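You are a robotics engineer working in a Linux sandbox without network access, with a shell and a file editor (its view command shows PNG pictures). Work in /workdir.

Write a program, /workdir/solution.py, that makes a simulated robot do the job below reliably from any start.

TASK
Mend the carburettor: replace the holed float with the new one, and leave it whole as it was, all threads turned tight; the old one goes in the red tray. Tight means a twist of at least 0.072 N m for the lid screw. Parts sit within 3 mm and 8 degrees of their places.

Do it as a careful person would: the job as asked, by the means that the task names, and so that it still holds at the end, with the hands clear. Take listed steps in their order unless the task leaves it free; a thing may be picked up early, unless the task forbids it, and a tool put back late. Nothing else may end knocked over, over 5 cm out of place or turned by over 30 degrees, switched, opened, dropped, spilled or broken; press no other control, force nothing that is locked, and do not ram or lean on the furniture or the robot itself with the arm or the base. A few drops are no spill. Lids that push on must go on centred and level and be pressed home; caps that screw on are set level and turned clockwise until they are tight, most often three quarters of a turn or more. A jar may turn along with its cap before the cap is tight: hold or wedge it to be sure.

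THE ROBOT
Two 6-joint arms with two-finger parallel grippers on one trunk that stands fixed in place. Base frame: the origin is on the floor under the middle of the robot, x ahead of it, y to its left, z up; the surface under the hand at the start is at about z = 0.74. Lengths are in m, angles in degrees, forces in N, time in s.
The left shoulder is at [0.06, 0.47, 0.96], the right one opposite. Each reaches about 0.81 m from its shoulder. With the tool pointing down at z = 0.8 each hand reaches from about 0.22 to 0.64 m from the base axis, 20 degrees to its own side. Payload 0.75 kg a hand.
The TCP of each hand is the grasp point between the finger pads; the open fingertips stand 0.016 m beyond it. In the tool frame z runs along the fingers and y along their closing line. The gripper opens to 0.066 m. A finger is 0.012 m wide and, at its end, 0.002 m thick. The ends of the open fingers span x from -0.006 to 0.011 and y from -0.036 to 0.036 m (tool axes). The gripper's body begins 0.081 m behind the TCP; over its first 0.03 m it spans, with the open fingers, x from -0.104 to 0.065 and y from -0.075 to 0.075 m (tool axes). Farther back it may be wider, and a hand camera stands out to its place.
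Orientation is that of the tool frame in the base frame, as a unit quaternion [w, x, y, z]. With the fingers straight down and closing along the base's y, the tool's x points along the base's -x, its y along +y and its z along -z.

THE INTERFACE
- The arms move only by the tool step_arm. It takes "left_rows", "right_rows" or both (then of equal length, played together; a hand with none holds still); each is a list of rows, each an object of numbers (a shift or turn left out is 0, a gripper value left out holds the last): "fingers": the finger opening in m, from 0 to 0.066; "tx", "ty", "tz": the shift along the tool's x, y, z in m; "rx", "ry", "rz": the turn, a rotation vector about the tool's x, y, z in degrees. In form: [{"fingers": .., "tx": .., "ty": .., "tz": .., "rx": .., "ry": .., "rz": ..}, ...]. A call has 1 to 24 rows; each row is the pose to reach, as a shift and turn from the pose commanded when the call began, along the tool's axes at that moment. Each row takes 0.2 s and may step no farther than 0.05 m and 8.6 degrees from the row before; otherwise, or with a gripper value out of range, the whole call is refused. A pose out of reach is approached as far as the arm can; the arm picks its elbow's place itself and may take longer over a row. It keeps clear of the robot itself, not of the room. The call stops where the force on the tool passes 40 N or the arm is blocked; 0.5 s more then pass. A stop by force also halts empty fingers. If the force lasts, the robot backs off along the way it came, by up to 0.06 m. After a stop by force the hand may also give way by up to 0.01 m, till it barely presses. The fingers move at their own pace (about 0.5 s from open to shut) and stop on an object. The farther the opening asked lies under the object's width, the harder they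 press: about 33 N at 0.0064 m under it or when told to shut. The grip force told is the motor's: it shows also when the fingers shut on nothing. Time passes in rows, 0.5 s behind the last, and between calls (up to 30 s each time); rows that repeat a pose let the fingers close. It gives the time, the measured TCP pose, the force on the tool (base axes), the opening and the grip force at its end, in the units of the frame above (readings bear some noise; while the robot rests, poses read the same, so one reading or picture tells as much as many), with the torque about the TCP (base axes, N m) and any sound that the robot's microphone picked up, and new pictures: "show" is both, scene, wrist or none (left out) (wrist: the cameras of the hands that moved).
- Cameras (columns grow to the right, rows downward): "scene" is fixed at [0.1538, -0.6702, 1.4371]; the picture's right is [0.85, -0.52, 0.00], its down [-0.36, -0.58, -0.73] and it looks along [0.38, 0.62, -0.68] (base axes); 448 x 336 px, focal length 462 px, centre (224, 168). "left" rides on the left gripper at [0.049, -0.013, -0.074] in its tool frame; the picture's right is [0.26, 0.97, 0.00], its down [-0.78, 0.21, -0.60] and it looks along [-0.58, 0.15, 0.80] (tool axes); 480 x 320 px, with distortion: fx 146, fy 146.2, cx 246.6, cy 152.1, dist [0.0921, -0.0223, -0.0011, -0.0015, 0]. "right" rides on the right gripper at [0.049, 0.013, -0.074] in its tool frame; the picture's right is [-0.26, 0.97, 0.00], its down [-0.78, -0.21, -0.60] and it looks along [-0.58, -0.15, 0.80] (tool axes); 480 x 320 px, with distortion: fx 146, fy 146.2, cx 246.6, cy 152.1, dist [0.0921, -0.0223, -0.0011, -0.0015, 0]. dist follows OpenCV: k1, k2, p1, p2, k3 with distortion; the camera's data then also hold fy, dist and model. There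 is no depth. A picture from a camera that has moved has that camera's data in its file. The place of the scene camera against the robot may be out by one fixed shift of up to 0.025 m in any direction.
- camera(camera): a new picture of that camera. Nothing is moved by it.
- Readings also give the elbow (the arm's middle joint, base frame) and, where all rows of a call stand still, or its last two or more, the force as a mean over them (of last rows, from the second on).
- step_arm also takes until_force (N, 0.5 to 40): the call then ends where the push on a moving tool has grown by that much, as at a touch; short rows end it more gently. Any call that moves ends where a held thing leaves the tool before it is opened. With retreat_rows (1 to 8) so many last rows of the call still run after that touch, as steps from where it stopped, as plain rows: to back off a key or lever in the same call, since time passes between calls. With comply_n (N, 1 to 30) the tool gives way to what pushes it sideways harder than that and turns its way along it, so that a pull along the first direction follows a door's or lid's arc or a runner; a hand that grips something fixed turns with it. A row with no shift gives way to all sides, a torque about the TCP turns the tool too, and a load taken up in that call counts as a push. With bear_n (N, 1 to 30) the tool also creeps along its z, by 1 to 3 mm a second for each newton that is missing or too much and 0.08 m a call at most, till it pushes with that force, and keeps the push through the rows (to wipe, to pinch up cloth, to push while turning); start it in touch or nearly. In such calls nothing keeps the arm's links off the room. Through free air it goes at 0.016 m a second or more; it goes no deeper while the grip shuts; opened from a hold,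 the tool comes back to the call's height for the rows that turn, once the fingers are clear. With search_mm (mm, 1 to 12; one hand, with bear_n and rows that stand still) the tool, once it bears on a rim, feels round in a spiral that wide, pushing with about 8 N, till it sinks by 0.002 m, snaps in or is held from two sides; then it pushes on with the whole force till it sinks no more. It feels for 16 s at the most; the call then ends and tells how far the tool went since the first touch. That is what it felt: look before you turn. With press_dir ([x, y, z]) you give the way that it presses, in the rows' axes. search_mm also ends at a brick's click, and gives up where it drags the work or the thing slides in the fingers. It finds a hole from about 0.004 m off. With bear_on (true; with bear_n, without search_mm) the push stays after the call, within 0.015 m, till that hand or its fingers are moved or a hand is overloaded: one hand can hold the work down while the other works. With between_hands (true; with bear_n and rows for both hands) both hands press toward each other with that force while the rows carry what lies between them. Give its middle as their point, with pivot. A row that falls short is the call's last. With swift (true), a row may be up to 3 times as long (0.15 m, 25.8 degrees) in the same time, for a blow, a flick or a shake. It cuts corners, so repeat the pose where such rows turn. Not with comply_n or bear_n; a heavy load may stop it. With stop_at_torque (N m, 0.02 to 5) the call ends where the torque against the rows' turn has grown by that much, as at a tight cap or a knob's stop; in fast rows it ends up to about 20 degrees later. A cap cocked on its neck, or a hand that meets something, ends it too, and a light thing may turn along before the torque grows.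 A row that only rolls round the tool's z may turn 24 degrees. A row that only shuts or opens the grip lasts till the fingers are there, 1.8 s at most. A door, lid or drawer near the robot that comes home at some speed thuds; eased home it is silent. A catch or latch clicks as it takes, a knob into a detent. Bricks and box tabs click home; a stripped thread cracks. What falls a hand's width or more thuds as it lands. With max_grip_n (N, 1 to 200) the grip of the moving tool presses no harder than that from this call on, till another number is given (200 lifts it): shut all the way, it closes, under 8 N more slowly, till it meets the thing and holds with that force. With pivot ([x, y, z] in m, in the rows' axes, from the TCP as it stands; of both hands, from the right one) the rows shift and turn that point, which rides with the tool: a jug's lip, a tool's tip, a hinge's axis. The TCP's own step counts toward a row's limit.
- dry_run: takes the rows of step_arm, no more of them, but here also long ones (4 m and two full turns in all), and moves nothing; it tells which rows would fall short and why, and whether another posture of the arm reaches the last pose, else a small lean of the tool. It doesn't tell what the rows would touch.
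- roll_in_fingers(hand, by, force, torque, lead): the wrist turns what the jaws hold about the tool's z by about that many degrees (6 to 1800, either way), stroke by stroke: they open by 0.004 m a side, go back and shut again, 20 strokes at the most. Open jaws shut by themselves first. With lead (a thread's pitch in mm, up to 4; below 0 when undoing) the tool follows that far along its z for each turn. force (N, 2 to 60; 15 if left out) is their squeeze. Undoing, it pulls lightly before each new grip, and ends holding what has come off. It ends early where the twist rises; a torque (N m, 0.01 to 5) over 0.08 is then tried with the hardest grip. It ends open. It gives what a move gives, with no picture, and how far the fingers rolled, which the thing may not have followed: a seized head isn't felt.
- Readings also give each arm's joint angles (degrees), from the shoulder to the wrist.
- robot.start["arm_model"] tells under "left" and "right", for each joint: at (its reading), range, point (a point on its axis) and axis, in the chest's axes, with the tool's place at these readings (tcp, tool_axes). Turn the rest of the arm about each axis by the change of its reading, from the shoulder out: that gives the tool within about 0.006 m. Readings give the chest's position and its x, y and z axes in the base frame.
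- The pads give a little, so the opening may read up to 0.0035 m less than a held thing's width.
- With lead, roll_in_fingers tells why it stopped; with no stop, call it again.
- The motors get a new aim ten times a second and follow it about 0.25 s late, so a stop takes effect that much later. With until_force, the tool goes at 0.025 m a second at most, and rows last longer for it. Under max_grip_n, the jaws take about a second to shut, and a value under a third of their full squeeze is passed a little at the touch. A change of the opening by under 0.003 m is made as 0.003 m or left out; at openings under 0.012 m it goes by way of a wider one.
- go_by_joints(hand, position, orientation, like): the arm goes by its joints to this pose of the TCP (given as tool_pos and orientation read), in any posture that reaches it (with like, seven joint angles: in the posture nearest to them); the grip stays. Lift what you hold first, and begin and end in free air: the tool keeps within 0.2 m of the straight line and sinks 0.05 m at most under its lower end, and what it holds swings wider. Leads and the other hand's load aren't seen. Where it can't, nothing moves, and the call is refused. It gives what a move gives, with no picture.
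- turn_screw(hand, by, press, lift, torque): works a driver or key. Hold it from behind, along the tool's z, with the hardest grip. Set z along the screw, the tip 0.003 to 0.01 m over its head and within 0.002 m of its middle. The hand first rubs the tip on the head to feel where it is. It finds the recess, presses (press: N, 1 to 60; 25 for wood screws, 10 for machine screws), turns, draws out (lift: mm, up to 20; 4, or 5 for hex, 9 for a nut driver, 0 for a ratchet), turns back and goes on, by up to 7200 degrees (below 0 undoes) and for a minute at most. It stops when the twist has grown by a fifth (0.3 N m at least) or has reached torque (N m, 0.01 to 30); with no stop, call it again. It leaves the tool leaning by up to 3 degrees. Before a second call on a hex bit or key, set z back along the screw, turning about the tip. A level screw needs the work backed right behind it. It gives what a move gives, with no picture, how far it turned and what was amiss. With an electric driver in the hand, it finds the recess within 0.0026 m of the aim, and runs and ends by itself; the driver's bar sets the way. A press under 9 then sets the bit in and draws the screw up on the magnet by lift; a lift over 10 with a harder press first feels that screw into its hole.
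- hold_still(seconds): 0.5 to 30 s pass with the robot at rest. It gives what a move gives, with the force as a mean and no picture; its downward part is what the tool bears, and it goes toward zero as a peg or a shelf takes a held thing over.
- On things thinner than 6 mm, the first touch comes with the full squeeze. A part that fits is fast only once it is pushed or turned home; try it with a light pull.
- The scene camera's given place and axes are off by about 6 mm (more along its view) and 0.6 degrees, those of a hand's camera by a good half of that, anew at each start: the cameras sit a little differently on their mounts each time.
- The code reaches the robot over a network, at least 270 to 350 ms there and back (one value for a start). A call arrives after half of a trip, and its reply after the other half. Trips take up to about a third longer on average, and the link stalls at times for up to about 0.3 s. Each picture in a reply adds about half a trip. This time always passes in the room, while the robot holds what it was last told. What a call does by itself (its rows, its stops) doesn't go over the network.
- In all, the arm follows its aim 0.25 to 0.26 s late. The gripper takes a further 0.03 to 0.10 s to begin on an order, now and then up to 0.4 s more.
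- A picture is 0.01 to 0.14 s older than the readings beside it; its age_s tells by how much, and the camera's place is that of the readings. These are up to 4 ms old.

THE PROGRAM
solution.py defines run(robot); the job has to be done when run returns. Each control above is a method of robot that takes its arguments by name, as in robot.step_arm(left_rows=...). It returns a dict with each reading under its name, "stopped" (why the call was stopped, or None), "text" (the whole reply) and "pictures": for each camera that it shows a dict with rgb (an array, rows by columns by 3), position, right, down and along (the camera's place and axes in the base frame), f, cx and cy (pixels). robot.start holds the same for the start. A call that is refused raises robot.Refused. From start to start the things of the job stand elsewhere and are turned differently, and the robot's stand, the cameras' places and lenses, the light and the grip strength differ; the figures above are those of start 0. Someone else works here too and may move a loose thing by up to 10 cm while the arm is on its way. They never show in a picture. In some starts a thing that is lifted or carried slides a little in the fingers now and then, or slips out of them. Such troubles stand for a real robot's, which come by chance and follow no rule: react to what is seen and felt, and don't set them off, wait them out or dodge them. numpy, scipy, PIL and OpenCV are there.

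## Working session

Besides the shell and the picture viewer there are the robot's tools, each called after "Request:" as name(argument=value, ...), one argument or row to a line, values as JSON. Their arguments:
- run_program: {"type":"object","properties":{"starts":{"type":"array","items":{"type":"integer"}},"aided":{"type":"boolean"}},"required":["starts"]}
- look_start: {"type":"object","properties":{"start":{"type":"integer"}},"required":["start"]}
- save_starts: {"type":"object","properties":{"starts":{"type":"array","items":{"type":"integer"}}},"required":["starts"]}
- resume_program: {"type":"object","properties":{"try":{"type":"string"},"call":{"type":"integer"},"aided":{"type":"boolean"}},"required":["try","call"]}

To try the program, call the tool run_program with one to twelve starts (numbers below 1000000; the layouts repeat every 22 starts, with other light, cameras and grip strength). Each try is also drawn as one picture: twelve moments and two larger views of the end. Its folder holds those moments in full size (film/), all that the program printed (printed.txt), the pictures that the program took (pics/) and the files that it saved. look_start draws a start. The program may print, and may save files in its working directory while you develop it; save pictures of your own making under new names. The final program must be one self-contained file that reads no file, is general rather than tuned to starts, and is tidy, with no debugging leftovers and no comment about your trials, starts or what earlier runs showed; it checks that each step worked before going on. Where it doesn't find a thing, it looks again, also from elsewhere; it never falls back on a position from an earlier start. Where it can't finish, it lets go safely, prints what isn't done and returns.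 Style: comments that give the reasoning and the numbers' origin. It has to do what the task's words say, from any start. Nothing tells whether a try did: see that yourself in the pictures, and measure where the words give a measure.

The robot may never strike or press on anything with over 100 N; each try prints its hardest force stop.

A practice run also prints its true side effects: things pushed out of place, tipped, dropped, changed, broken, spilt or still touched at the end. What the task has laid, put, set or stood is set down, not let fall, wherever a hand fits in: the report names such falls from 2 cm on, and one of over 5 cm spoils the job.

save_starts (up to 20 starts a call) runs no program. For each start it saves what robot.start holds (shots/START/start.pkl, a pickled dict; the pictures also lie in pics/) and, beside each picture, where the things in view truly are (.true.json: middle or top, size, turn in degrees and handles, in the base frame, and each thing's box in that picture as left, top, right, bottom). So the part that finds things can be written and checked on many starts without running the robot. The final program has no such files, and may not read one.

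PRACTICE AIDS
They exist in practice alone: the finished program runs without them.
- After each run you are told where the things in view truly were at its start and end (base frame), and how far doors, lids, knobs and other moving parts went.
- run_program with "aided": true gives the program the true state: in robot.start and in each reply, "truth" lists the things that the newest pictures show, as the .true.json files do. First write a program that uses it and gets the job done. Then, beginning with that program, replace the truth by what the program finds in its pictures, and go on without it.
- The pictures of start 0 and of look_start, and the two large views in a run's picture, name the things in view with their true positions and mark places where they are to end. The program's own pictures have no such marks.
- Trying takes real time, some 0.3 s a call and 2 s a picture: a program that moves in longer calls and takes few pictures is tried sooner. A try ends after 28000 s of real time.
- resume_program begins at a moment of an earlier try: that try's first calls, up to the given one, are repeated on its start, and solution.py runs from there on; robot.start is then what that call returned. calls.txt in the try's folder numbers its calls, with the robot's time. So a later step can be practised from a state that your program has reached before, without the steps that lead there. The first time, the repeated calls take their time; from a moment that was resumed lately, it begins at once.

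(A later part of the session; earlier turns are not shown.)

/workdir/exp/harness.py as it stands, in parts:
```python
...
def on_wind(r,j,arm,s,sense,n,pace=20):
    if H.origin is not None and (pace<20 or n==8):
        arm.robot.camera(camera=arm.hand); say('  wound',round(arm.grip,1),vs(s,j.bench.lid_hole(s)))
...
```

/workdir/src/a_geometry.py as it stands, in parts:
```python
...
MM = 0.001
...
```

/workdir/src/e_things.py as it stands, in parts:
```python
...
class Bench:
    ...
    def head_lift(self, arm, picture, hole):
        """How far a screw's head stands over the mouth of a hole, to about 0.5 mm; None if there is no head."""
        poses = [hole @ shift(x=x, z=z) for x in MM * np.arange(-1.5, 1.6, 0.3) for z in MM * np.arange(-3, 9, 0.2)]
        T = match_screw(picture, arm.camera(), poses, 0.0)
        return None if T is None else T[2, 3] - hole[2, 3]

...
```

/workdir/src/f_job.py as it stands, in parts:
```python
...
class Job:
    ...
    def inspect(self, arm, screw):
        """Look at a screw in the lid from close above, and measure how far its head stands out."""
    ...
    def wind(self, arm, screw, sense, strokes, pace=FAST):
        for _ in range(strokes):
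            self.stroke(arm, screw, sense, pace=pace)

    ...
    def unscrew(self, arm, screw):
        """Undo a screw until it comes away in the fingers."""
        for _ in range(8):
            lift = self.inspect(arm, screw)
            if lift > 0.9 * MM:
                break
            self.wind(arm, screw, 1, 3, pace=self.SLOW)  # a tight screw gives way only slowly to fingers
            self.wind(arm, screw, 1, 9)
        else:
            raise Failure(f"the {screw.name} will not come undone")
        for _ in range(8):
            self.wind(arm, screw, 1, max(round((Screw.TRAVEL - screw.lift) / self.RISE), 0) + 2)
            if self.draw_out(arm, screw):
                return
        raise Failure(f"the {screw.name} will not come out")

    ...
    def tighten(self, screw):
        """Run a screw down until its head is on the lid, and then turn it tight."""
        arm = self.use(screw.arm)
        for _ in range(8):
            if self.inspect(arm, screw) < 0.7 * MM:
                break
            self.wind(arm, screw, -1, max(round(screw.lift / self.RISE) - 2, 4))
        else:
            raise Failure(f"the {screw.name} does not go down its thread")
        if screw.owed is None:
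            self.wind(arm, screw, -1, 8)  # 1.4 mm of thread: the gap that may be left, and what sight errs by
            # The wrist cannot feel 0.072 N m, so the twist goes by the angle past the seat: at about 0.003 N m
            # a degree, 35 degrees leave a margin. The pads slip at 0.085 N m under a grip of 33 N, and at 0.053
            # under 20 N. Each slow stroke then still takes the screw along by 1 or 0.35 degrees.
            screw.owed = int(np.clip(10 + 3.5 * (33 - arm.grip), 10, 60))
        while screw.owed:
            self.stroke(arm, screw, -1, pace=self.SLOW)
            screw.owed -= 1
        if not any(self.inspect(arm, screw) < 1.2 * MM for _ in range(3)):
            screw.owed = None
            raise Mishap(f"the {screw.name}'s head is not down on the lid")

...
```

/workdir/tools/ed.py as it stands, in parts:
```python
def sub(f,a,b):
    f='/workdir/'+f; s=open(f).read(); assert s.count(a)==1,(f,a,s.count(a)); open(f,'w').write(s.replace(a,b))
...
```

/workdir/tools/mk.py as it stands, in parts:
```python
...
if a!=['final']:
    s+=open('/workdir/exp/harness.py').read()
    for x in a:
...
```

```bash
cd /workdir; cat > /tmp/e.py <<'E'
from ed import *
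J='src/f_job.py'
sub(J,'''        for _ in range(8):
            if self.inspect(arm, screw) < 0.7 * MM:
                break
''','''        # A head that is down may seem to stand out by a millimetre, so the longer it stays put, the more may pass.
        for gap in MM * np.linspace(0.6, 1.5, 8):
            if self.inspect(arm, screw) < gap:
                break
''')
sub(J,'self.wind(arm, screw, -1, 8)  # 1.4 mm of thread','self.wind(arm, screw, -1, 12)  # 2 mm of thread')
sub(J,'self.inspect(arm, screw) < 1.2 * MM for','self.inspect(arm, screw) < 1.5 * MM for')
sub('src/e_things.py','to about 0.5 mm; None if there is no head','to about a millimetre; None if there is no head')
sub('exp/harness.py','(pace<20 or n==8)','(pace<20 or n==12)')
E
./py /tmp/e.py; awk 'length>120{print FILENAME": "FNR": "length}' src/*.py; python tools/mk.py
```

```text
(no output)
```

Request:
run_program(
  starts=[89,90,91,96,98,104,106,107,111,117,122,113],
  aided=true,
)

```text
start 89: the program ran to its end; ended at 1746 s after 705 calls; force stops 0; side effects: none; picture: runs/093_start89/film.png
truly, at the start (base frame, m): new float middle [0.557, 0.128, 0.766], turned -132.0 degrees; float chamber lid middle [0.483, -0.09, 0.821], turned -90.0 degrees; red tray top [0.468, 0.036, 0.744], turned 7.0 degrees; new spark plug middle [0.377, -0.807, 0.783], turned -90.0 degrees; piston pin middle [0.326, -0.77, 0.756], turned 23.0 degrees; head nut middle [0.326, -0.701, 0.754], turned -90.0 degrees; needle bearing middle [0.378, -0.749, 0.759], turned 90.0 degrees; brass washer middle [0.378, -0.701, 0.757], turned -90.0 degrees; head nut middle [0.326, -0.654, 0.754], turned -90.0 degrees; brass washer middle [0.378, -0.654, 0.757], turned -90.0 degrees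; small parts board middle [0.353, -0.685, 0.751], turned -90.0 degrees; head nut middle [0.326, -0.607, 0.754], turned -90.0 degrees; brass washer middle [0.378, -0.607, 0.757], turned -90.0 degrees; head nut middle [0.326, -0.56, 0.754], turned -90.0 degrees; brass washer middle [0.378, -0.56, 0.757], turned -90.0 degrees; green base gasket middle [0.473, -0.87, 0.753], turned -90.0 degrees
truly, at the end (base frame, m): float chamber lid middle [0.483, -0.089, 0.821], turned -90.0 degrees; holed float middle [0.47, 0.032, 0.77], turned -81.0 degrees; red tray top [0.468, 0.036, 0.744], turned 7.0 degrees; finned head middle [0.398, -0.45, 0.755], turned -90.0 degrees; cross screwdriver middle [0.407, -0.251, 0.755], turned 80.0 degrees; head nut middle [0.326, -0.56, 0.754], turned -90.0 degrees; head nut middle [0.326, -0.607, 0.754], turned -90.0 degrees; brass washer middle [0.378, -0.607, 0.757], turned -90.0 degrees; screw block middle [0.485, -0.251, 0.746], turned -80.0 degrees; head nut middle [0.326, -0.654, 0.754], turned -90.0 degrees; new piston middle [0.483, -0.575, 0.762], turned -90.0 degrees; brass washer middle [0.378, -0.654, 0.757], turned -90.0 degrees; new barrel middle [0.556, -0.465, 0.778], turned -90.0 degrees; head nut middle [0.326, -0.701, 0.754], turned -90.0 degrees; small parts board middle [0.353, -0.685, 0.751], turned -90.0 degrees; brass washer middle [0.378, -0.701, 0.757], turned -90.0 degrees
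332 Trying again: the lid was not where it had been.
701 DONE

start 90: the program ran to its end; ended at 1999 s after 724 calls; force stops 0; side effects: none; picture: runs/093_start90/film.png
truly, at the start (base frame, m): new float middle [0.559, 0.199, 0.766], turned 70.0 degrees; float chamber lid middle [0.483, 0.06, 0.821], turned -90.0 degrees; red tray top [0.344, 0.134, 0.744], turned 107.0 degrees; cross screwdriver middle [0.376, -0.065, 0.755], turned 58.0 degrees; finned head middle [0.398, -0.3, 0.755], turned -90.0 degrees; red tray middle [0.344, 0.134, 0.751], turned -73.0 degrees; new barrel middle [0.556, -0.315, 0.778], turned -90.0 degrees; brass washer middle [0.378, -0.41, 0.757], turned -90.0 degrees; head nut middle [0.326, -0.41, 0.754], turned -90.0 degrees; screw block middle [0.638, 0.016, 0.746], turned -97.0 degrees; new piston middle [0.483, -0.425, 0.762], turned -90.0 degrees; brass washer middle [0.378, -0.457, 0.757], turned -90.0 degrees; head nut middle [0.326, -0.457, 0.754], turned -90.0 degrees
truly, at the end (base frame, m): float chamber lid middle [0.483, 0.06, 0.821], turned -89.0 degrees; lid screw middle [0.483, 0.091, 0.806], turned -77.0 degrees; lid screw middle [0.483, 0.029, 0.806], turned -116.0 degrees; holed float middle [0.344, 0.133, 0.77], turned -96.0 degrees; red tray top [0.344, 0.134, 0.744], turned 107.0 degrees; head nut middle [0.326, -0.41, 0.754], turned -90.0 degrees; head nut middle [0.326, -0.457, 0.754], turned -90.0 degrees; brass washer middle [0.378, -0.41, 0.757], turned -90.0 degrees; head nut middle [0.326, -0.504, 0.754], turned -90.0 degrees; finned head middle [0.398, -0.3, 0.755], turned -90.0 degrees; head nut middle [0.326, -0.551, 0.754], turned -90.0 degrees; small parts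 board middle [0.353, -0.535, 0.751], turned -90.0 degrees; new piston middle [0.483, -0.425, 0.762], turned -90.0 degrees; piston pin middle [0.326, -0.62, 0.756], turned 23.0 degrees; needle bearing middle [0.378, -0.599, 0.759], turned 90.0 degrees; red tray middle [0.344, 0.134, 0.751], turned -73.0 degrees
285 Trying again: the lid was not where it had been.
391 !! None stopped in row 6 (left hand): the held thing left the tool; the commanded pose is now the measured one
391 Trying again: the right screw slipped out of the fingers.
720 DONE

start 91: the program ran to its end; ended at 1310 s after 552 calls; force stops 0; side effects: none; picture: runs/093_start91/film.png
truly, at the start (base frame, m): new float middle [0.51, 0.106, 0.766], turned 136.0 degrees; float chamber lid middle [0.433, -0.04, 0.821], turned -90.0 degrees; red tray top [0.378, 0.084, 0.744], turned -126.0 degrees; cross screwdriver middle [0.326, -0.198, 0.755], turned 76.0 degrees; screw block middle [0.455, -0.192, 0.746], turned -90.0 degrees; red tray middle [0.378, 0.084, 0.751], turned 54.0 degrees; finned head middle [0.348, -0.4, 0.755], turned -90.0 degrees; carburettor leaflet middle [0.684, -0.105, 0.873], turned -89.0 degrees; new barrel middle [0.506, -0.415, 0.778], turned -90.0 degrees
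truly, at the end (base frame, m): new float middle [0.434, -0.04, 0.795], turned 120.0 degrees; float chamber lid middle [0.433, -0.04, 0.821], turned -91.0 degrees; lid screw middle [0.433, -0.009, 0.806], turned 31.0 degrees; lid screw middle [0.433, -0.071, 0.806], turned -50.0 degrees; holed float middle [0.379, 0.085, 0.77], turned -76.0 degrees; red tray top [0.378, 0.084, 0.744], turned -126.0 degrees; finned head middle [0.348, -0.4, 0.755], turned -90.0 degrees; head nut middle [0.276, -0.51, 0.754], turned -90.0 degrees; brass washer middle [0.328, -0.51, 0.757], turned -90.0 degrees; head nut middle [0.276, -0.557, 0.754], turned -90.0 degrees; cross screwdriver middle [0.326, -0.198, 0.755], turned 76.0 degrees; brass washer middle [0.328, -0.557, 0.757], turned -90.0 degrees; head nut middle [0.276, -0.604, 0.754], turned -90.0 degrees; brass washer middle [0.328, -0.604, 0.757], turned -90.0 degrees; new barrel middle [0.506, -0.415, 0.778], turned -90.0 degrees; small parts board middle [0.303, -0.635, 0.751], turned -90.0 degrees
548 DONE

start 96: the program ran to its end; ended at 2258 s after 769 calls; force stops 0; side effects: none; picture: runs/093_start96/film.png
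truly, at the start (base frame, m): new float middle [0.493, 0.046, 0.766], turned 97.0 degrees; float chamber lid middle [0.483, -0.09, 0.821], turned -90.0 degrees; red tray top [0.359, 0.021, 0.744], turned -118.0 degrees; red tray middle [0.359, 0.021, 0.751], turned 62.0 degrees; cross screwdriver middle [0.339, -0.184, 0.755], turned 60.0 degrees; screw block middle [0.492, -0.29, 0.746], turned -101.0 degrees
truly, at the end (base frame, m): new float middle [0.484, -0.089, 0.795], turned 87.0 degrees; float chamber lid middle [0.483, -0.09, 0.821], turned -90.0 degrees; holed float middle [0.361, 0.024, 0.77], turned -74.0 degrees; red tray top [0.359, 0.021, 0.744], turned -118.0 degrees; finned head middle [0.398, -0.45, 0.755], turned -90.0 degrees; head nut middle [0.326, -0.56, 0.754], turned -90.0 degrees; cross screwdriver middle [0.339, -0.184, 0.755], turned 60.0 degrees; head nut middle [0.326, -0.607, 0.754], turned -90.0 degrees; brass washer middle [0.378, -0.607, 0.757], turned -90.0 degrees; screw block middle [0.49, -0.291, 0.746], turned -100.0 degrees; head nut middle [0.326, -0.654, 0.754], turned -90.0 degrees; brass washer middle [0.378, -0.654, 0.757], turned -90.0 degrees; new barrel middle [0.556, -0.465, 0.778], turned -90.0 degrees; head nut middle [0.326, -0.701, 0.754], turned -90.0 degrees; small parts board middle [0.353, -0.685, 0.751], turned -90.0 degrees; brass washer middle [0.378, -0.701, 0.757], turned -90.0 degrees
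765 DONE

start 98: the program ran to its end; ended at 2004 s after 705 calls; force stops 0; side effects: none; picture: runs/093_start98/film.png
truly, at the start (base frame, m): new float middle [0.54, 0.077, 0.766], turned 150.0 degrees; float chamber lid middle [0.483, -0.09, 0.821], turned -90.0 degrees; red tray top [0.371, 0.002, 0.744], turned 77.0 degrees; red tray middle [0.371, 0.002, 0.751], turned -103.0 degrees; cross screwdriver middle [0.423, -0.265, 0.755], turned 71.0 degrees
truly, at the end (base frame, m): new float middle [0.483, -0.089, 0.795], turned 104.0 degrees; float chamber lid middle [0.483, -0.09, 0.821], turned -91.0 degrees; holed float middle [0.373, 0.005, 0.77], turned -76.0 degrees; red tray top [0.371, 0.002, 0.744], turned 77.0 degrees; finned head middle [0.398, -0.45, 0.755], turned -90.0 degrees; head nut middle [0.326, -0.56, 0.754], turned -90.0 degrees; cross screwdriver middle [0.423, -0.265, 0.755], turned 71.0 degrees; brass washer middle [0.378, -0.56, 0.757], turned -90.0 degrees; head nut middle [0.326, -0.607, 0.754], turned -90.0 degrees; brass washer middle [0.378, -0.607, 0.757], turned -90.0 degrees; head nut middle [0.326, -0.654, 0.754], turned -90.0 degrees; brass washer middle [0.378, -0.654, 0.757], turned -90.0 degrees; new barrel middle [0.556, -0.465, 0.778], turned -90.0 degrees; head nut middle [0.326, -0.701, 0.754], turned -90.0 degrees; small parts board middle [0.353, -0.685, 0.751], turned -90.0 degrees; brass washer middle [0.378, -0.701, 0.757], turned -90.0 degrees
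175 !! None stopped in row 1 (right hand): the held thing left the tool; the commanded pose is now the measured one
701 DONE

start 104: the program ran to its end; ended at 1432 s after 613 calls; force stops 0; side effects: none; picture: runs/093_start104/film.png
truly, at the start (base frame, m): new float middle [0.548, 0.018, 0.766], turned -157.0 degrees; float chamber lid middle [0.483, -0.14, 0.821], turned -90.0 degrees; lid screw middle [0.483, -0.171, 0.806], turned -90.0 degrees; red tray top [0.389, -0.006, 0.744], turned -1.0 degrees; red tray middle [0.389, -0.006, 0.751], turned 179.0 degrees; cross screwdriver middle [0.365, -0.177, 0.755], turned 61.0 degrees; screw block middle [0.505, -0.255, 0.746], turned -81.0 degrees; finned head middle [0.398, -0.5, 0.755], turned -90.0 degrees
truly, at the end (base frame, m): new float middle [0.483, -0.139, 0.795], turned 145.0 degrees; float chamber lid middle [0.483, -0.14, 0.821], turned -91.0 degrees; holed float middle [0.391, -0.004, 0.77], turned -76.0 degrees; red tray top [0.389, -0.006, 0.744], turned -1.0 degrees; finned head middle [0.398, -0.5, 0.755], turned -90.0 degrees; cross screwdriver middle [0.365, -0.177, 0.755], turned 61.0 degrees; head nut middle [0.326, -0.61, 0.754], turned -90.0 degrees; brass washer middle [0.378, -0.61, 0.757], turned -90.0 degrees; head nut middle [0.326, -0.657, 0.754], turned -90.0 degrees; screw block middle [0.502, -0.254, 0.746], turned -81.0 degrees; brass washer middle [0.378, -0.657, 0.757], turned -90.0 degrees; new barrel middle [0.556, -0.515, 0.778], turned -90.0 degrees; head nut middle [0.326, -0.704, 0.754], turned -90.0 degrees; brass washer middle [0.378, -0.704, 0.757], turned -90.0 degrees
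270 Trying again: the new float was not where it had been.
609 DONE

start 106: the program ran to its end; ended at 1776 s after 628 calls; force stops 0; side effects: none; picture: runs/093_start106/film.png
truly, at the start (base frame, m): new float middle [0.464, 0.064, 0.766], turned 105.0 degrees; float chamber lid middle [0.433, -0.09, 0.821], turned -90.0 degrees; lid screw middle [0.433, -0.121, 0.806], turned -90.0 degrees; red tray top [0.338, 0.015, 0.744], turned 152.0 degrees; red tray middle [0.338, 0.015, 0.751], turned -28.0 degrees; cross screwdriver middle [0.343, -0.245, 0.755], turned 41.0 degrees; screw block middle [0.562, -0.177, 0.746], turned -90.0 degrees; finned head middle [0.348, -0.45, 0.755], turned -90.0 degrees
truly, at the end (base frame, m): new float middle [0.434, -0.09, 0.795], turned 94.0 degrees; float chamber lid middle [0.433, -0.09, 0.821], turned -91.0 degrees; lid screw middle [0.433, -0.121, 0.806], turned 142.0 degrees; holed float middle [0.338, 0.013, 0.77], turned -75.0 degrees; red tray top [0.338, 0.015, 0.744], turned 152.0 degrees; finned head middle [0.348, -0.45, 0.755], turned -90.0 degrees; cross screwdriver middle [0.343, -0.245, 0.755], turned 41.0 degrees; head nut middle [0.276, -0.56, 0.754], turned -90.0 degrees; brass washer middle [0.328, -0.56, 0.757], turned -90.0 degrees; head nut middle [0.276, -0.607, 0.754], turned -90.0 degrees; brass washer middle [0.328, -0.607, 0.757], turned -90.0 degrees; new barrel middle [0.506, -0.465, 0.778], turned -90.0 degrees; new piston middle [0.433, -0.575, 0.762], turned -90.0 degrees; head nut middle [0.276, -0.654, 0.754], turned -90.0 degrees; brass washer middle [0.328, -0.654, 0.757], turned -90.0 degrees; small parts board middle [0.303, -0.685, 0.751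], turned -90.0 degrees
624 DONE

start 107: the program ran to its end; ended at 1381 s after 562 calls; force stops 0; side effects: none; picture: runs/093_start107/film.png
truly, at the start (base frame, m): new float middle [0.476, 0.184, 0.766], turned -13.0 degrees; float chamber lid middle [0.433, 0.01, 0.821], turned -90.0 degrees; red tray top [0.36, 0.15, 0.744], turned 68.0 degrees; cross screwdriver middle [0.343, -0.144, 0.755], turned 34.0 degrees; screw block middle [0.492, -0.153, 0.746], turned -118.0 degrees; finned head middle [0.348, -0.35, 0.755], turned -90.0 degrees; red tray middle [0.36, 0.15, 0.751], turned -112.0 degrees; new barrel middle [0.506, -0.365, 0.778], turned -90.0 degrees; carburettor leaflet middle [0.717, -0.07, 0.873], turned -78.0 degrees; brass washer middle [0.328, -0.46, 0.757], turned -90.0 degrees; head nut middle [0.276, -0.46, 0.754], turned -90.0 degrees; new piston middle [0.433, -0.475, 0.762], turned -90.0 degrees
truly, at the end (base frame, m): float chamber lid middle [0.433, 0.01, 0.821], turned -92.0 degrees; lid screw middle [0.433, 0.041, 0.806], turned -87.0 degrees; lid screw middle [0.433, -0.021, 0.806], turned -162.0 degrees; holed float middle [0.359, 0.148, 0.77], turned -88.0 degrees; red tray top [0.36, 0.15, 0.744], turned 68.0 degrees; head nut middle [0.276, -0.46, 0.754], turned -90.0 degrees; finned head middle [0.348, -0.35, 0.755], turned -90.0 degrees; brass washer middle [0.328, -0.46, 0.757], turned -90.0 degrees; head nut middle [0.276, -0.507, 0.754], turned -90.0 degrees; brass washer middle [0.328, -0.507, 0.757], turned -90.0 degrees; head nut middle [0.276, -0.554, 0.754], turned -90.0 degrees; brass washer middle [0.328, -0.554, 0.757], turned -90.0 degrees; new piston middle [0.433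, -0.475, 0.762], turned -90.0 degrees; head nut middle [0.276, -0.601, 0.754], turned -90.0 degrees; small parts board middle [0.303, -0.585, 0.751], turned -90.0 degrees; brass washer middle [0.328, -0.601, 0.757], turned -90.0 degrees
558 DONE

start 111: the program ran to its end; ended at 2274 s after 820 calls; force stops 0; side effects: none; picture: runs/093_start111/film.png
truly, at the start (base frame, m): new float middle [0.557, 0.128, 0.766], turned -132.0 degrees; float chamber lid middle [0.483, -0.09, 0.821], turned -90.0 degrees; red tray top [0.468, 0.036, 0.744], turned 7.0 degrees; cross screwdriver middle [0.407, -0.251, 0.755], turned 80.0 degrees; screw block middle [0.483, -0.251, 0.746], turned -81.0 degrees; red tray middle [0.468, 0.036, 0.751], turned -173.0 degrees; finned head middle [0.398, -0.45, 0.755], turned -90.0 degrees
truly, at the end (base frame, m): new float middle [0.483, -0.09, 0.795], turned -173.0 degrees; float chamber lid middle [0.483, -0.09, 0.821], turned -91.0 degrees; holed float middle [0.465, 0.035, 0.77], turned -80.0 degrees; red tray top [0.468, 0.036, 0.744], turned 7.0 degrees; finned head middle [0.398, -0.45, 0.755], turned -90.0 degrees; cross screwdriver middle [0.407, -0.251, 0.755], turned 80.0 degrees; head nut middle [0.326, -0.56, 0.754], turned -90.0 degrees; head nut middle [0.326, -0.607, 0.754], turned -90.0 degrees; brass washer middle [0.378, -0.607, 0.757], turned -90.0 degrees; screw block middle [0.481, -0.252, 0.746], turned -82.0 degrees; head nut middle [0.326, -0.654, 0.754], turned -90.0 degrees; brass washer middle [0.378, -0.654, 0.757], turned -90.0 degrees; new barrel middle [0.556, -0.465, 0.778], turned -90.0 degrees; head nut middle [0.326, -0.701, 0.754], turned -90.0 degrees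; small parts board middle [0.353, -0.685, 0.751], turned -90.0 degrees; brass washer middle [0.378, -0.701, 0.757], turned -90.0 degrees
816 DONE

start 117: the program ran to its end; ended at 1382 s after 581 calls; force stops 0; side effects: none; picture: runs/093_start117/film.png
truly, at the start (base frame, m): new float middle [0.617, 0.058, 0.766], turned 25.0 degrees; float chamber lid middle [0.483, -0.09, 0.821], turned -90.0 degrees; red tray top [0.366, 0.057, 0.744], turned 88.0 degrees; cross screwdriver middle [0.374, -0.161, 0.755], turned 83.0 degrees; screw block middle [0.526, -0.196, 0.746], turned -84.0 degrees; red tray middle [0.366, 0.057, 0.751], turned -92.0 degrees; finned head middle [0.398, -0.45, 0.755], turned -90.0 degrees; new barrel middle [0.556, -0.465, 0.778], turned -90.0 degrees; carburettor leaflet middle [0.789, -0.089, 0.873], turned -96.0 degrees; brass washer middle [0.378, -0.56, 0.757], turned -90.0 degrees
truly, at the end (base frame, m): new float middle [0.484, -0.09, 0.795], turned -24.0 degrees; float chamber lid middle [0.483, -0.09, 0.821], turned -91.0 degrees; holed float middle [0.367, 0.058, 0.77], turned -72.0 degrees; red tray top [0.366, 0.057, 0.744], turned 88.0 degrees; finned head middle [0.398, -0.45, 0.755], turned -90.0 degrees; head nut middle [0.326, -0.56, 0.754], turned -90.0 degrees; brass washer middle [0.378, -0.56, 0.757], turned -90.0 degrees; head nut middle [0.326, -0.607, 0.754], turned -90.0 degrees; cross screwdriver middle [0.374, -0.161, 0.755], turned 83.0 degrees; brass washer middle [0.378, -0.607, 0.757], turned -90.0 degrees; head nut middle [0.326, -0.654, 0.754], turned -90.0 degrees; new piston middle [0.483, -0.575, 0.762], turned -90.0 degrees; brass washer middle [0.378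, -0.654, 0.757], turned -90.0 degrees; new barrel middle [0.556, -0.465, 0.778], turned -90.0 degrees; head nut middle [0.326, -0.701, 0.754], turned -90.0 degrees; small parts board middle [0.353, -0.685, 0.751], turned -90.0 degrees
577 DONE

start 122: the program crashed; ended at 630 s after 261 calls; force stops 0; side effects: none; picture: runs/093_start122/film.png
truly, at the start (base frame, m): new float middle [0.529, 0.043, 0.766], turned 55.0 degrees; float chamber lid middle [0.433, -0.09, 0.821], turned -90.0 degrees; lid screw middle [0.433, -0.059, 0.806], turned -90.0 degrees; lid screw middle [0.433, -0.121, 0.806], turned -90.0 degrees; red tray top [0.383, 0.063, 0.744], turned 168.0 degrees; cross screwdriver middle [0.321, -0.212, 0.755], turned 67.0 degrees; screw block middle [0.521, -0.232, 0.746], turned -67.0 degrees; red tray middle [0.383, 0.063, 0.751], turned -12.0 degrees; finned head middle [0.348, -0.45, 0.755], turned -90.0 degrees; new barrel middle [0.506, -0.465, 0.778], turned -90.0 degrees; carburettor leaflet middle [0.694, -0.087, 0.873], turned -87.0 degrees; brass washer middle [0.328, -0.56, 0.757], turned -90.0 degrees; new piston middle [0.433, -0.575, 0.762], turned -90.0 degrees; head nut middle [0.276, -0.56, 0.754], turned -90.0 degrees; black plug cap middle [0.518, -0.575, 0.761], turned -90.0 degrees; brass washer middle [0.328, -0.607, 0.757], turned -90.0 degrees
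truly, at the end (base frame, m): new float middle [0.433, -0.091, 0.795], turned 45.0 degrees; float chamber lid middle [0.413, -0.22, 0.761], turned -89.0 degrees; holed float middle [0.382, 0.07, 0.77], turned -76.0 degrees; red tray top [0.383, 0.063, 0.744], turned 168.0 degrees; screw block middle [0.521, -0.231, 0.746], turned -67.0 degrees; cross screwdriver middle [0.321, -0.212, 0.755], turned 67.0 degrees; red tray middle [0.383, 0.063, 0.751], turned -12.0 degrees; carburettor leaflet middle [0.694, -0.087, 0.873], turned -87.0 degrees; finned head middle [0.348, -0.45, 0.755], turned -90.0 degrees; head nut middle [0.276, -0.56, 0.754], turned -90.0 degrees; brass washer middle [0.328, -0.56, 0.757], turned -90.0 degrees; head nut middle [0.276, -0.607, 0.754], turned -90.0 degrees; brass washer middle [0.328, -0.607, 0.757], turned -90.0 degrees; new barrel middle [0.506, -0.465, 0.778], turned -90.0 degrees; new piston middle [0.433, -0.575, 0.762], turned -90.0 degrees; head nut middle [0.276, -0.654, 0.754], turned -90.0 degrees
259 FAILED Refused('row 1 steps farther than a row can; nothing moved')
Traceback (most recent call last):
  File "solution.py", line 2092, in run
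    job.free_hand(); job.park(job.arm)
    ~~~~~~~~~~~~~^^
  File "solution.py", line 2000, in w
    try: return g(s,*a,**k)
                ~^^^^^^^^^^
  File "solution.py", line 1405, in free_hand
    self.rise(arm, 0.02)
    ~~~~~~~~~^^^^^^^^^^^
  File "solution.py", line 1398, in rise
    arm.move(arm.within_reach(shift(z=height) @ arm.tool()), pace=0.005)
    ~~~~~~~~^^^^^^^^^^^^^^^^^^^^^^^^^^^^^^^^^^^^^^^^^^^^^^^^^^^^^^^^^^^^
  File "solution.py", line 2072, in move
    r=_move(arm,T,fingers,pace,touching)
  File "solution.py", line 857, in move
    reply = self.drive(path, np.vstack([leads[:1], leads]), fingers)
  File "solution.py", line 2097, in drive
    r=_drive(arm,path,leads,fingers,**k)
  File "solution.py", line 826, in drive
    return self.play(rows, **options)
           ~~~~~~~~~^^^^^^^^^^^^^^^^^
  File "solution.py", line 792, in play
    reply = self.robot.step_arm(**{self.hand + "_rows": rows}, **options)
  File "solution.py", line 1966, in f
    H.n+=1; r=v(**a); H.time=r.get('time',H.time); H.reply=r
              ~^^^^^
Refused: row 1 steps farther than a row can; nothing moved

start 113: the program crashed; ended at 623 s after 284 calls; force stops 0; side effects: none; picture: runs/093_start113/film.png
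truly, at the start (base frame, m): new float middle [0.51, 0.106, 0.766], turned 136.0 degrees; float chamber lid middle [0.433, -0.04, 0.821], turned -90.0 degrees; red tray top [0.378, 0.084, 0.744], turned -126.0 degrees; cross screwdriver middle [0.326, -0.198, 0.755], turned 76.0 degrees; screw block middle [0.455, -0.192, 0.746], turned -90.0 degrees; red tray middle [0.378, 0.084, 0.751], turned 54.0 degrees; finned head middle [0.348, -0.4, 0.755], turned -90.0 degrees; new barrel middle [0.506, -0.415, 0.778], turned -90.0 degrees; carburettor leaflet middle [0.684, -0.105, 0.873], turned -89.0 degrees
truly, at the end (base frame, m): new float middle [0.432, -0.04, 0.795], turned 180.0 degrees; float chamber lid middle [0.314, -0.034, 0.761], turned -89.0 degrees; lid screw middle [0.456, -0.174, 0.752], turned 148.0 degrees; holed float middle [0.376, 0.088, 0.77], turned -67.0 degrees; red tray top [0.378, 0.084, 0.744], turned -126.0 degrees; red tray middle [0.378, 0.084, 0.751], turned 54.0 degrees; screw block middle [0.456, -0.192, 0.746], turned -89.0 degrees; cross screwdriver middle [0.326, -0.198, 0.755], turned 76.0 degrees; finned head middle [0.348, -0.4, 0.755], turned -90.0 degrees; carburettor leaflet middle [0.684, -0.105, 0.873], turned -89.0 degrees; head nut middle [0.276, -0.51, 0.754], turned -90.0 degrees; brass washer middle [0.328, -0.51, 0.757], turned -90.0 degrees; head nut middle [0.276, -0.557, 0.754], turned -90.0 degrees; brass washer middle [0.328, -0.557, 0.757], turned -90.0 degrees; new piston middle [0.433, -0.525, 0.762], turned -90.0 degrees; head nut middle [0.276, -0.604, 0.754], turned -90.0 degrees
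192 !! None stopped in row 1 (right hand): the held thing left the tool; the commanded pose is now the measured one
192 Trying again: the lid slipped out of the fingers.
282 FAILED Refused('row 1 steps farther than a row can; nothing moved')
284 !! None stopped in row 7 (left hand): the held thing left the tool; the commanded pose is now the measured one
Traceback (most recent call last):
  File "solution.py", line 2092, in run
    job.free_hand(); job.park(job.arm)
    ~~~~~~~~~~~~~^^
  File "solution.py", line 2000, in w
    try: return g(s,*a,**k)
                ~^^^^^^^^^^
  File "solution.py", line 1407, in free_hand
    self.set_aside(arm)
    ~~~~~~~~~~~~~~^^^^^
  File "solution.py", line 2000, in w
    try: return g(s,*a,**k)
                ~^^^^^^^^^^
  File "solution.py", line 1510, in set_aside
    arm.travel(arm.within_reach(above))
    ~~~~~~~~~~^^^^^^^^^^^^^^^^^^^^^^^^^
  File "solution.py", line 874, in travel
    if self.move(stop, fingers)["stopped"]:
       ~~~~~~~~~^^^^^^^^^^^^^^^
  File "solution.py", line 2072, in move
    r=_move(arm,T,fingers,pace,touching)
  File "solution.py", line 857, in move
    reply = self.drive(path, np.vstack([leads[:1], leads]), fingers)
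  File "solution.py", line 2097, in drive
    r=_drive(arm,path,leads,fingers,**k)
  File "solution.py", line 826, in drive
    return self.play(rows, **options)
           ~~~~~~~~~^^^^^^^^^^^^^^^^^
  File "solution.py", line 799, in play
    raise Mishap(f"the {thing.name} slipped out of the fingers")
<run_path>.Mishap: the new float slipped out of the fingers
```

```bash
cd /workdir; for s in 122 113; do echo "#### $s"; grep -B22 -A22 "FAILED" runs/093_start$s/log.txt | grep -v "^    [ a-z~^]" | cut -c1-160; done
```

```text
#### 122
 221    558   > calibrate left
 228    568    mount [ 3.1 -1.6 -4.7] 0.82
 229    568    carb True left [431.  -95.9 743.5] [ 0.3  0.1  0.   0.1 -1.  -1.3]
 231    573    look l [ -4.3  42.4 173.4] yaw -105 lean 21.1 125/149 True corr [-1.6 -1.7  1. ] 0.3
 233    577    look l [  5.6  49.  145.7] yaw -56 lean 19.8 150/163 True corr [-0.4 -0.4  0.2] 0.3
 236    582    look l [-10.5  64.4 188.5] yaw -16 lean 17.6 131/146 True corr [ 0.   0.6 -0. ] 0.3
 239    588   look l [ 93.9 132.7 126. ] yaw -44 lean 30.6 65/78 True corr [-0.  -0.2 -0.4] 0.2
 239    588   spot True new float est [ 96.3 132.1  26. ] y35 t0 ERR [ 0.3 -0.9  0. ] true y55 t0
 241    591   look l [ 93.7 132.4  77.3] yaw -44 lean 28.9 95/109 True corr [-0.3 -0.1 -0.1] 0.1
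 241    591   spot True new float est [ 96.1 132.1  26. ] y35 t0 ERR [ 0.1 -0.9  0. ] true y55 t0
 244    598   grip 0.0104 33.1 [ 94.9 133.9  50.7] yaw -43 lean 24.0 [ 2.4  0.  10.6]
 245    602  > fit_in left  0.034 -57.022967053933186
 249    608   look l [ -6.    2.5 149.9] yaw -58 lean 30.2 124/136 True corr [ 0.3 -0.2  0.1] 0.2
 249    608   hold True [ 2.   0.1 10.7] new float est [ -2.2  -1.1 125.7] y21 t7 ERR [-0.2  1.9  0.7] true y42 t7
 251    612   look l [ -3.    2.8 127. ] yaw -57 lean 26.5 157/169 True corr [-0.3 -0.1 -0. ] 0.1
 251    612   hold True [ 2.2 -0.  11.4] new float est [ -0.5  -0.  101.9] y21 t3 ERR [-0.5  1.  -0.1] true y42 t3
 252    615   down to z 58.0 off [ 1.4 -2.4  6. ] fz 4.2 elbow 31
 253    617   down to z 56.0 off [ 0.8 -1.4  0.8] fz 1.1 elbow 29
 253    617   lowered -3.2
 254    621   down to z 28.0 off [ 1.7 -2.6  2. ] fz 5.4 elbow 33
 254    621   lowered 0.0
 254    621   > release left
 259    628  FAILED Refused('row 1 steps farther than a row can; nothing moved')
 259    628  Traceback (most recent call last):
  File "solution.py", line 2088, in run
  File "solution.py", line 1389, in persist
  File "solution.py", line 1907, in fit_new_float
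  File "solution.py", line 874, in travel
  File "solution.py", line 2072, in move
  File "solution.py", line 857, in move
  File "solution.py", line 2097, in drive
  File "solution.py", line 826, in drive
  File "solution.py", line 792, in play
#### 113
 255    567    look l [ 14.   28.4 153.1] yaw -52 lean 15.2 156/165 True corr [-0.3 -0.1 -0.1] 0.1
 258    572    look l [  3.   43.6 188.5] yaw -12 lean 11.8 142/156 True corr [-0.2  0.6  0. ] 0.1
 261    577   look l [ 74.7 144.4 125.9] yaw -40 lean 18.5 105/132 True corr [-0.8 -0.4 -0.2] 0.4
 261    577   spot True new float est [ 77.1 146.   26. ] y38 t0 ERR [ 0.1 -0.   0. ] true y136 t0
 263    580   look l [ 76.  144.9  77.3] yaw -40 lean 16.8 88/100 True corr [-0.5 -0.6 -0. ] 0.1
 263    580   spot True new float est [ 77.6 146.1  26. ] y41 t0 ERR [0.6 0.1 0. ] true y136 t0
 266    587   grip 0.0103 33.0 [ 78.1 145.7  48.6] yaw -39 lean 12.3 [ 2.4 -0.   8.2]
 267    590  > fit_in left  0.034 -53.97280037879604
 271    597   look l [ -4.4   0.6 144.8] yaw -54 lean 18.5 152/161 True corr [-0.5  0.  -0.5] 0.2
 271    597   hold True [ 2.1 -0.1  7.4] new float est [ -2.7  -0.2 123.1] y26 t6 ERR [-0.7  0.8  0.1] true y120 t7
 273    600   look l [ -0.2  -0.8 125.3] yaw -54 lean 15.7 167/173 True corr [0.2 0.1 0.3] 0.0
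 273    600   hold True [ 2.2 -0.1  7. ] new float est [  0.4  -0.9 104. ] y26 t3 ERR [-0.6  0.1  0. ] true y120 t4
 274    604   down to z 58.0 off [ 2.7 -3.1  7.6] fz 4.7 elbow 26
 274    604   lowered 5.6
 277    607   look l [ -7.6   5.4 137.1] yaw -54 lean 18.0 154/167 True corr [-1.   1.3 -1.1] 0.4
 277    607   hold True [ 2.1 -0.1  7.1] new float est [ -6.2   4.7 115.8] y26 t5 ERR [-0.2  0.7  1.8] true y120 t6
 279    610   look l [  0.8  -1.2 127.4] yaw -54 lean 16.7 164/172 True corr [ 0.9 -0.8  0.5] 0.2
 279    610   hold True [ 2.1 -0.1  7.3] new float est [  1.7  -1.8 105.9] y26 t4 ERR [-0.3  0.2 -0.1] true y120 t5
 280    614   down to z 58.0 off [ 1.8 -0.5  1.8] fz -0.5 elbow 29
 280    614   lowered -0.2
 281    618   down to z 28.0 off [ 6.3 -7.8 34.9] fz 23.0 elbow 31
 281    618   lowered 32.9
 282    618  FAILED Refused('row 1 steps farther than a row can; nothing moved')
 282    618  , in put
  File "solution.py", line 2000, in w
  File "solution.py", line 1555, in fit_in
  File "solution.py", line 1398, in rise
  File "solution.py", line 2072, in move
  File "solution.py", line 857, in move
  File "solution.py", line 2097, in drive
  File "solution.py", line 826, in drive
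  File "solution.py", line 792, in play
```

```bash
cd /workdir; for s in 90 98; do echo "#### $s"; grep -B16 -A12 "!!" runs/093_start$s/log.txt | cut -c1-150; done; for s in 89 90; do grep -B14 -A2 "not where" runs/093_start$s/log.txt | cut -c1-150; done
```

```text
#### 90
 376    852   look l [ -1.7 -31.4 109.4] yaw -90 lean 19.3 136/145 True corr [-0.3 -0.4 -0.1] 0.3
 376    852   hold [ 4.7 -0.  13.7] right screw est [ -0.9 -31.5  90.5] y-19 t3 ERR [0.1 0.5 0.5] true y-107 t2
 377    856   down to z 65.0 off [0.3 0.2 0.4] fz -0.1 elbow 50
 377    856   lowered -1.6
 378    858   down to z 61.0 off [ 1.6 -0.7  4.6] fz 5.8 elbow 50
 379    860   down to z 59.0 off [ 1.4 -0.7  6.4] fz 6.9 elbow 49
 379    860   lowered 2.4
 381    864   down to z 74.4 off [ 4.6 -3.  16.2] fz 0.6 elbow 15
 381    864   tug -30 False [ 4.8 -2.8 25.2] [-4.3  4.3  0.6]
 384    870   lid check True 1.5 ] true y-88 t0 
 387    876   look l [ -2.5 -30.3 109.5] yaw -90 lean 19.2 137/145 True corr [-0.5 -0.4  0.1] 0.2
 387    876   hold [ 4.7 -0.  13.7] right screw est [ -1.7 -30.4  90.6] y-19 t3 ERR [ 0.3 -0.4 -0.4] true y-107 t1
 388    879   down to z 65.0 off [-0.5  1.   0.7] fz -0.1 elbow 51
 388    879   lowered -1.3
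 389    881   down to z 61.0 off [0.2 0.6 2.2] fz 1.8 elbow 50
 389    881   lowered 0.2
 391    886   !! None stopped in row 6 (left hand): the held thing left the tool; the commanded pose is now the measured one
 391    886  PRINT Trying again: the right screw slipped out of the fingers.
 391    886  > free_hand
 397    896  look l [ -1.9 -32.7 102.4] yaw -90 lean 8.1 162/175 True corr [ 0.2 -0.2  0. ] 0.1
 397    896  lift 4.6 expected 3.5 right screw est [  0.  -31.   70.9] y0 t0 ERR [ 0.  -0.   0.9] true y-154 t0
 397    896  ===== 9 tighten the right screw
 401    902  look l [ -0.8 -32.8 105.8] yaw -90 lean 8.3 163/173 True corr [-0.2 -0.1  0.1] 0.1
 401    902  lift 4.2 expected 3.5 right screw est [  0.  -31.   70.5] y0 t0 ERR [ 0.  -0.   0.5] true y-154 t0
 401    902  > wind left right screw -1 18
 402    906   down to z 71.4 off [ 0.4 -0.7  0.6] fz 1.1 elbow 34
 402    906   lowered -1.4
 403    908   sw False 44 [ 2.3 -2.   2.2] 6.4 0.0139
 408    921   sw False 88 [ 2.7 -0.1  2.4] 6.3 0.0139
#### 98
 110    276  > wind right left screw 1 3
 111    280   down to z 70.7 off [1.8 0.3 0.1] fz 0.4 elbow 34
 111    280   lowered -1.9
 116    300   sw False -88 [-2.4  1.2  2.4] 1.1 0.0143
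 119    308     wound 24.0 left screw est [ 0.  31.  66.3] y0 t0 ERR [0.  0.  0.3] true y-85 t0
 119    308  > wind right left screw 1 9
 130    339   sw False -88 [-0.7  3.9  6.1] 1.2 0.0138
 142    367  look r [ -1.1  35.2 100.7] yaw 90 lean 3.1 176/177 True corr [-0.3  0.1  0.2] 0.2
 142    367  lift 1.6 expected 2.1 left screw est [ 0.  31.  67.9] y0 t0 ERR [0.  0.  0.9] true y-55 t0
 142    367  > wind right left screw 1 13
 143    371   down to z 70.7 off [ 1.8 -0.5  2.6] fz 1.5 elbow 35
 143    371   lowered 0.6
 154    401   sw False -87 [-2.9 -0.3  2. ] 0.6 0.0139
 169    441   sw False -87 [-3.2 -0.3  2.1] 0.8 0.0139
 174    453  down to z 80.1 off [1.8 1.1 0.5] fz -1.4 elbow 32
 174    453  tug 20 False [0.9 0.7 9.5] [-3.6 -3.8 -1.4]
 175    454  !! None stopped in row 1 (right hand): the held thing left the tool; the commanded pose is now the measured one
 175    454  down to z 69.1 off [ 1.2  1.3 16. ] fz -0.4 elbow 32
 175    454  lowered 14.0
 175    454  draw False 0.0 [ 0.5 32.9 99.1] yaw 128 lean 0.7
 175    454  > wind right left screw 1 2
 176    457   down to z 70.7 off [ 1.4 -0.   7.6] fz 14.5 elbow 35
 176    457   lowered 5.6
 179    465   sw False -88 [3.9 0.9 2. ] 1.3 0.0143
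 180    467   sw False 0 [-0.6  2.9  2.1] 1.1 0.0143
 184    474   look r [-1.9 34.  98. ] yaw 90 lean 2.7 161/172 True corr [-0.1  0.  -0. ] 0.3
 184    474   lift 3.4 expected 3.5 left screw est [ 0.  31.  69.7] y0 t0 ERR [ 0.   0.  -0.3] true y129 t0
 185    477   down to z 70.7 off [ 0.9 -1.3  1.7] fz 0.4 elbow 37
 185    477   lowered -0.3
 320    722    look r [  64.9 -277.6  196.8] yaw 13 lean 0.3 68/69 True corr [ 0.1 -0.5 -0.2] 0.4
 320    722    spot False lid
 320    722   > park right
 321    726   > search left lid
 323    732    look l [-35.7  74.7 202.2] yaw -54 lean 21.1 118/133 True corr [ 0.3 -0.2  0.2] 0.2
 323    732    spot False lid
 325    735    look l [  7.  164.1 199.8] yaw -46 lean 8.9 42/66 True corr [-0.1  0.1 -0.1] 0.1
 325    735    spot False lid
 327    739    look l [-39.   -8.8 205. ] yaw -59 lean 36.5 69/74 True corr [-0.5 -0.7  0.7] 0.4
 327    739    spot False lid
 329    743    look l [-136.7   46.5  196.3] yaw -64 lean 11.3 68/79 True corr [-0.1 -0.1 -0.1] 0.1
 329    743    spot True lid est [-159.9   77.9   20.9] y-6 t1 ERR [ 0.1  1.9 -0.1] true y-95 t0
 332    748    look l [-144.4   74.1  149.4] yaw -63 lean 0.4 14/19 False corr [0. 0. 0.] 0.0
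 332    748    spot True lid est [-159.4   77.7   20.6] y-6 t1 ERR [ 0.6  1.7 -0.4] true y-95 t0
 332    748  PRINT Trying again: the lid was not where it had been.
 332    748  > free_hand
 334    753  > search left lid
 272    653  look l [  4.8  16.  152.1] yaw -44 lean 6.2 170/179 True corr [-0.1  0.4 -0.4] 0.1
 272    653  ===== 6 put the lid back on
 272    653  > pick left lid 4
 276    661   look l [  0.3 185.9 107.2] yaw -90 lean 8.3 74/89 True corr [ 0.2 -0.3  0.2] 0.1
 276    661   spot True lid est [  4.3 186.5  20.9] y0 t0 ERR [ 1.3 -0.5 -0.1] true y-89 t0
 278    665   look l [  1.1 186.7  59.9] yaw -90 lean 6.5 89/122 True corr [ 0.  -0.1  0.2] 0.0
 278    665   spot False lid
 278    665   > search left lid
 281    671    look l [ 10.1 200.2 198.7] yaw -28 lean 0.1 44/55 True corr [ 0.5  0.2 -0.1] 0.3
 281    671    spot False lid
 283    675    look l [ -3.9  26.8 202.8] yaw -44 lean 6.2 140/155 True corr [ 0.3  0.2 -0.2] 0.2
 283    675    spot False lid
 285    678    look l [ 27.8 141.6 199.4] yaw -33 lean 0.1 71/94 True corr [ 0.   0.3 -0.2] 0.2
 285    678    spot True lid est [ 56.9 163.   21. ] y0 t0 ERR [-0.1 -0.   0. ] true y-87 t0
 285    678  PRINT Trying again: the lid was not where it had been.
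 285    678  > free_hand
 287    683  > pick left lid 4
```

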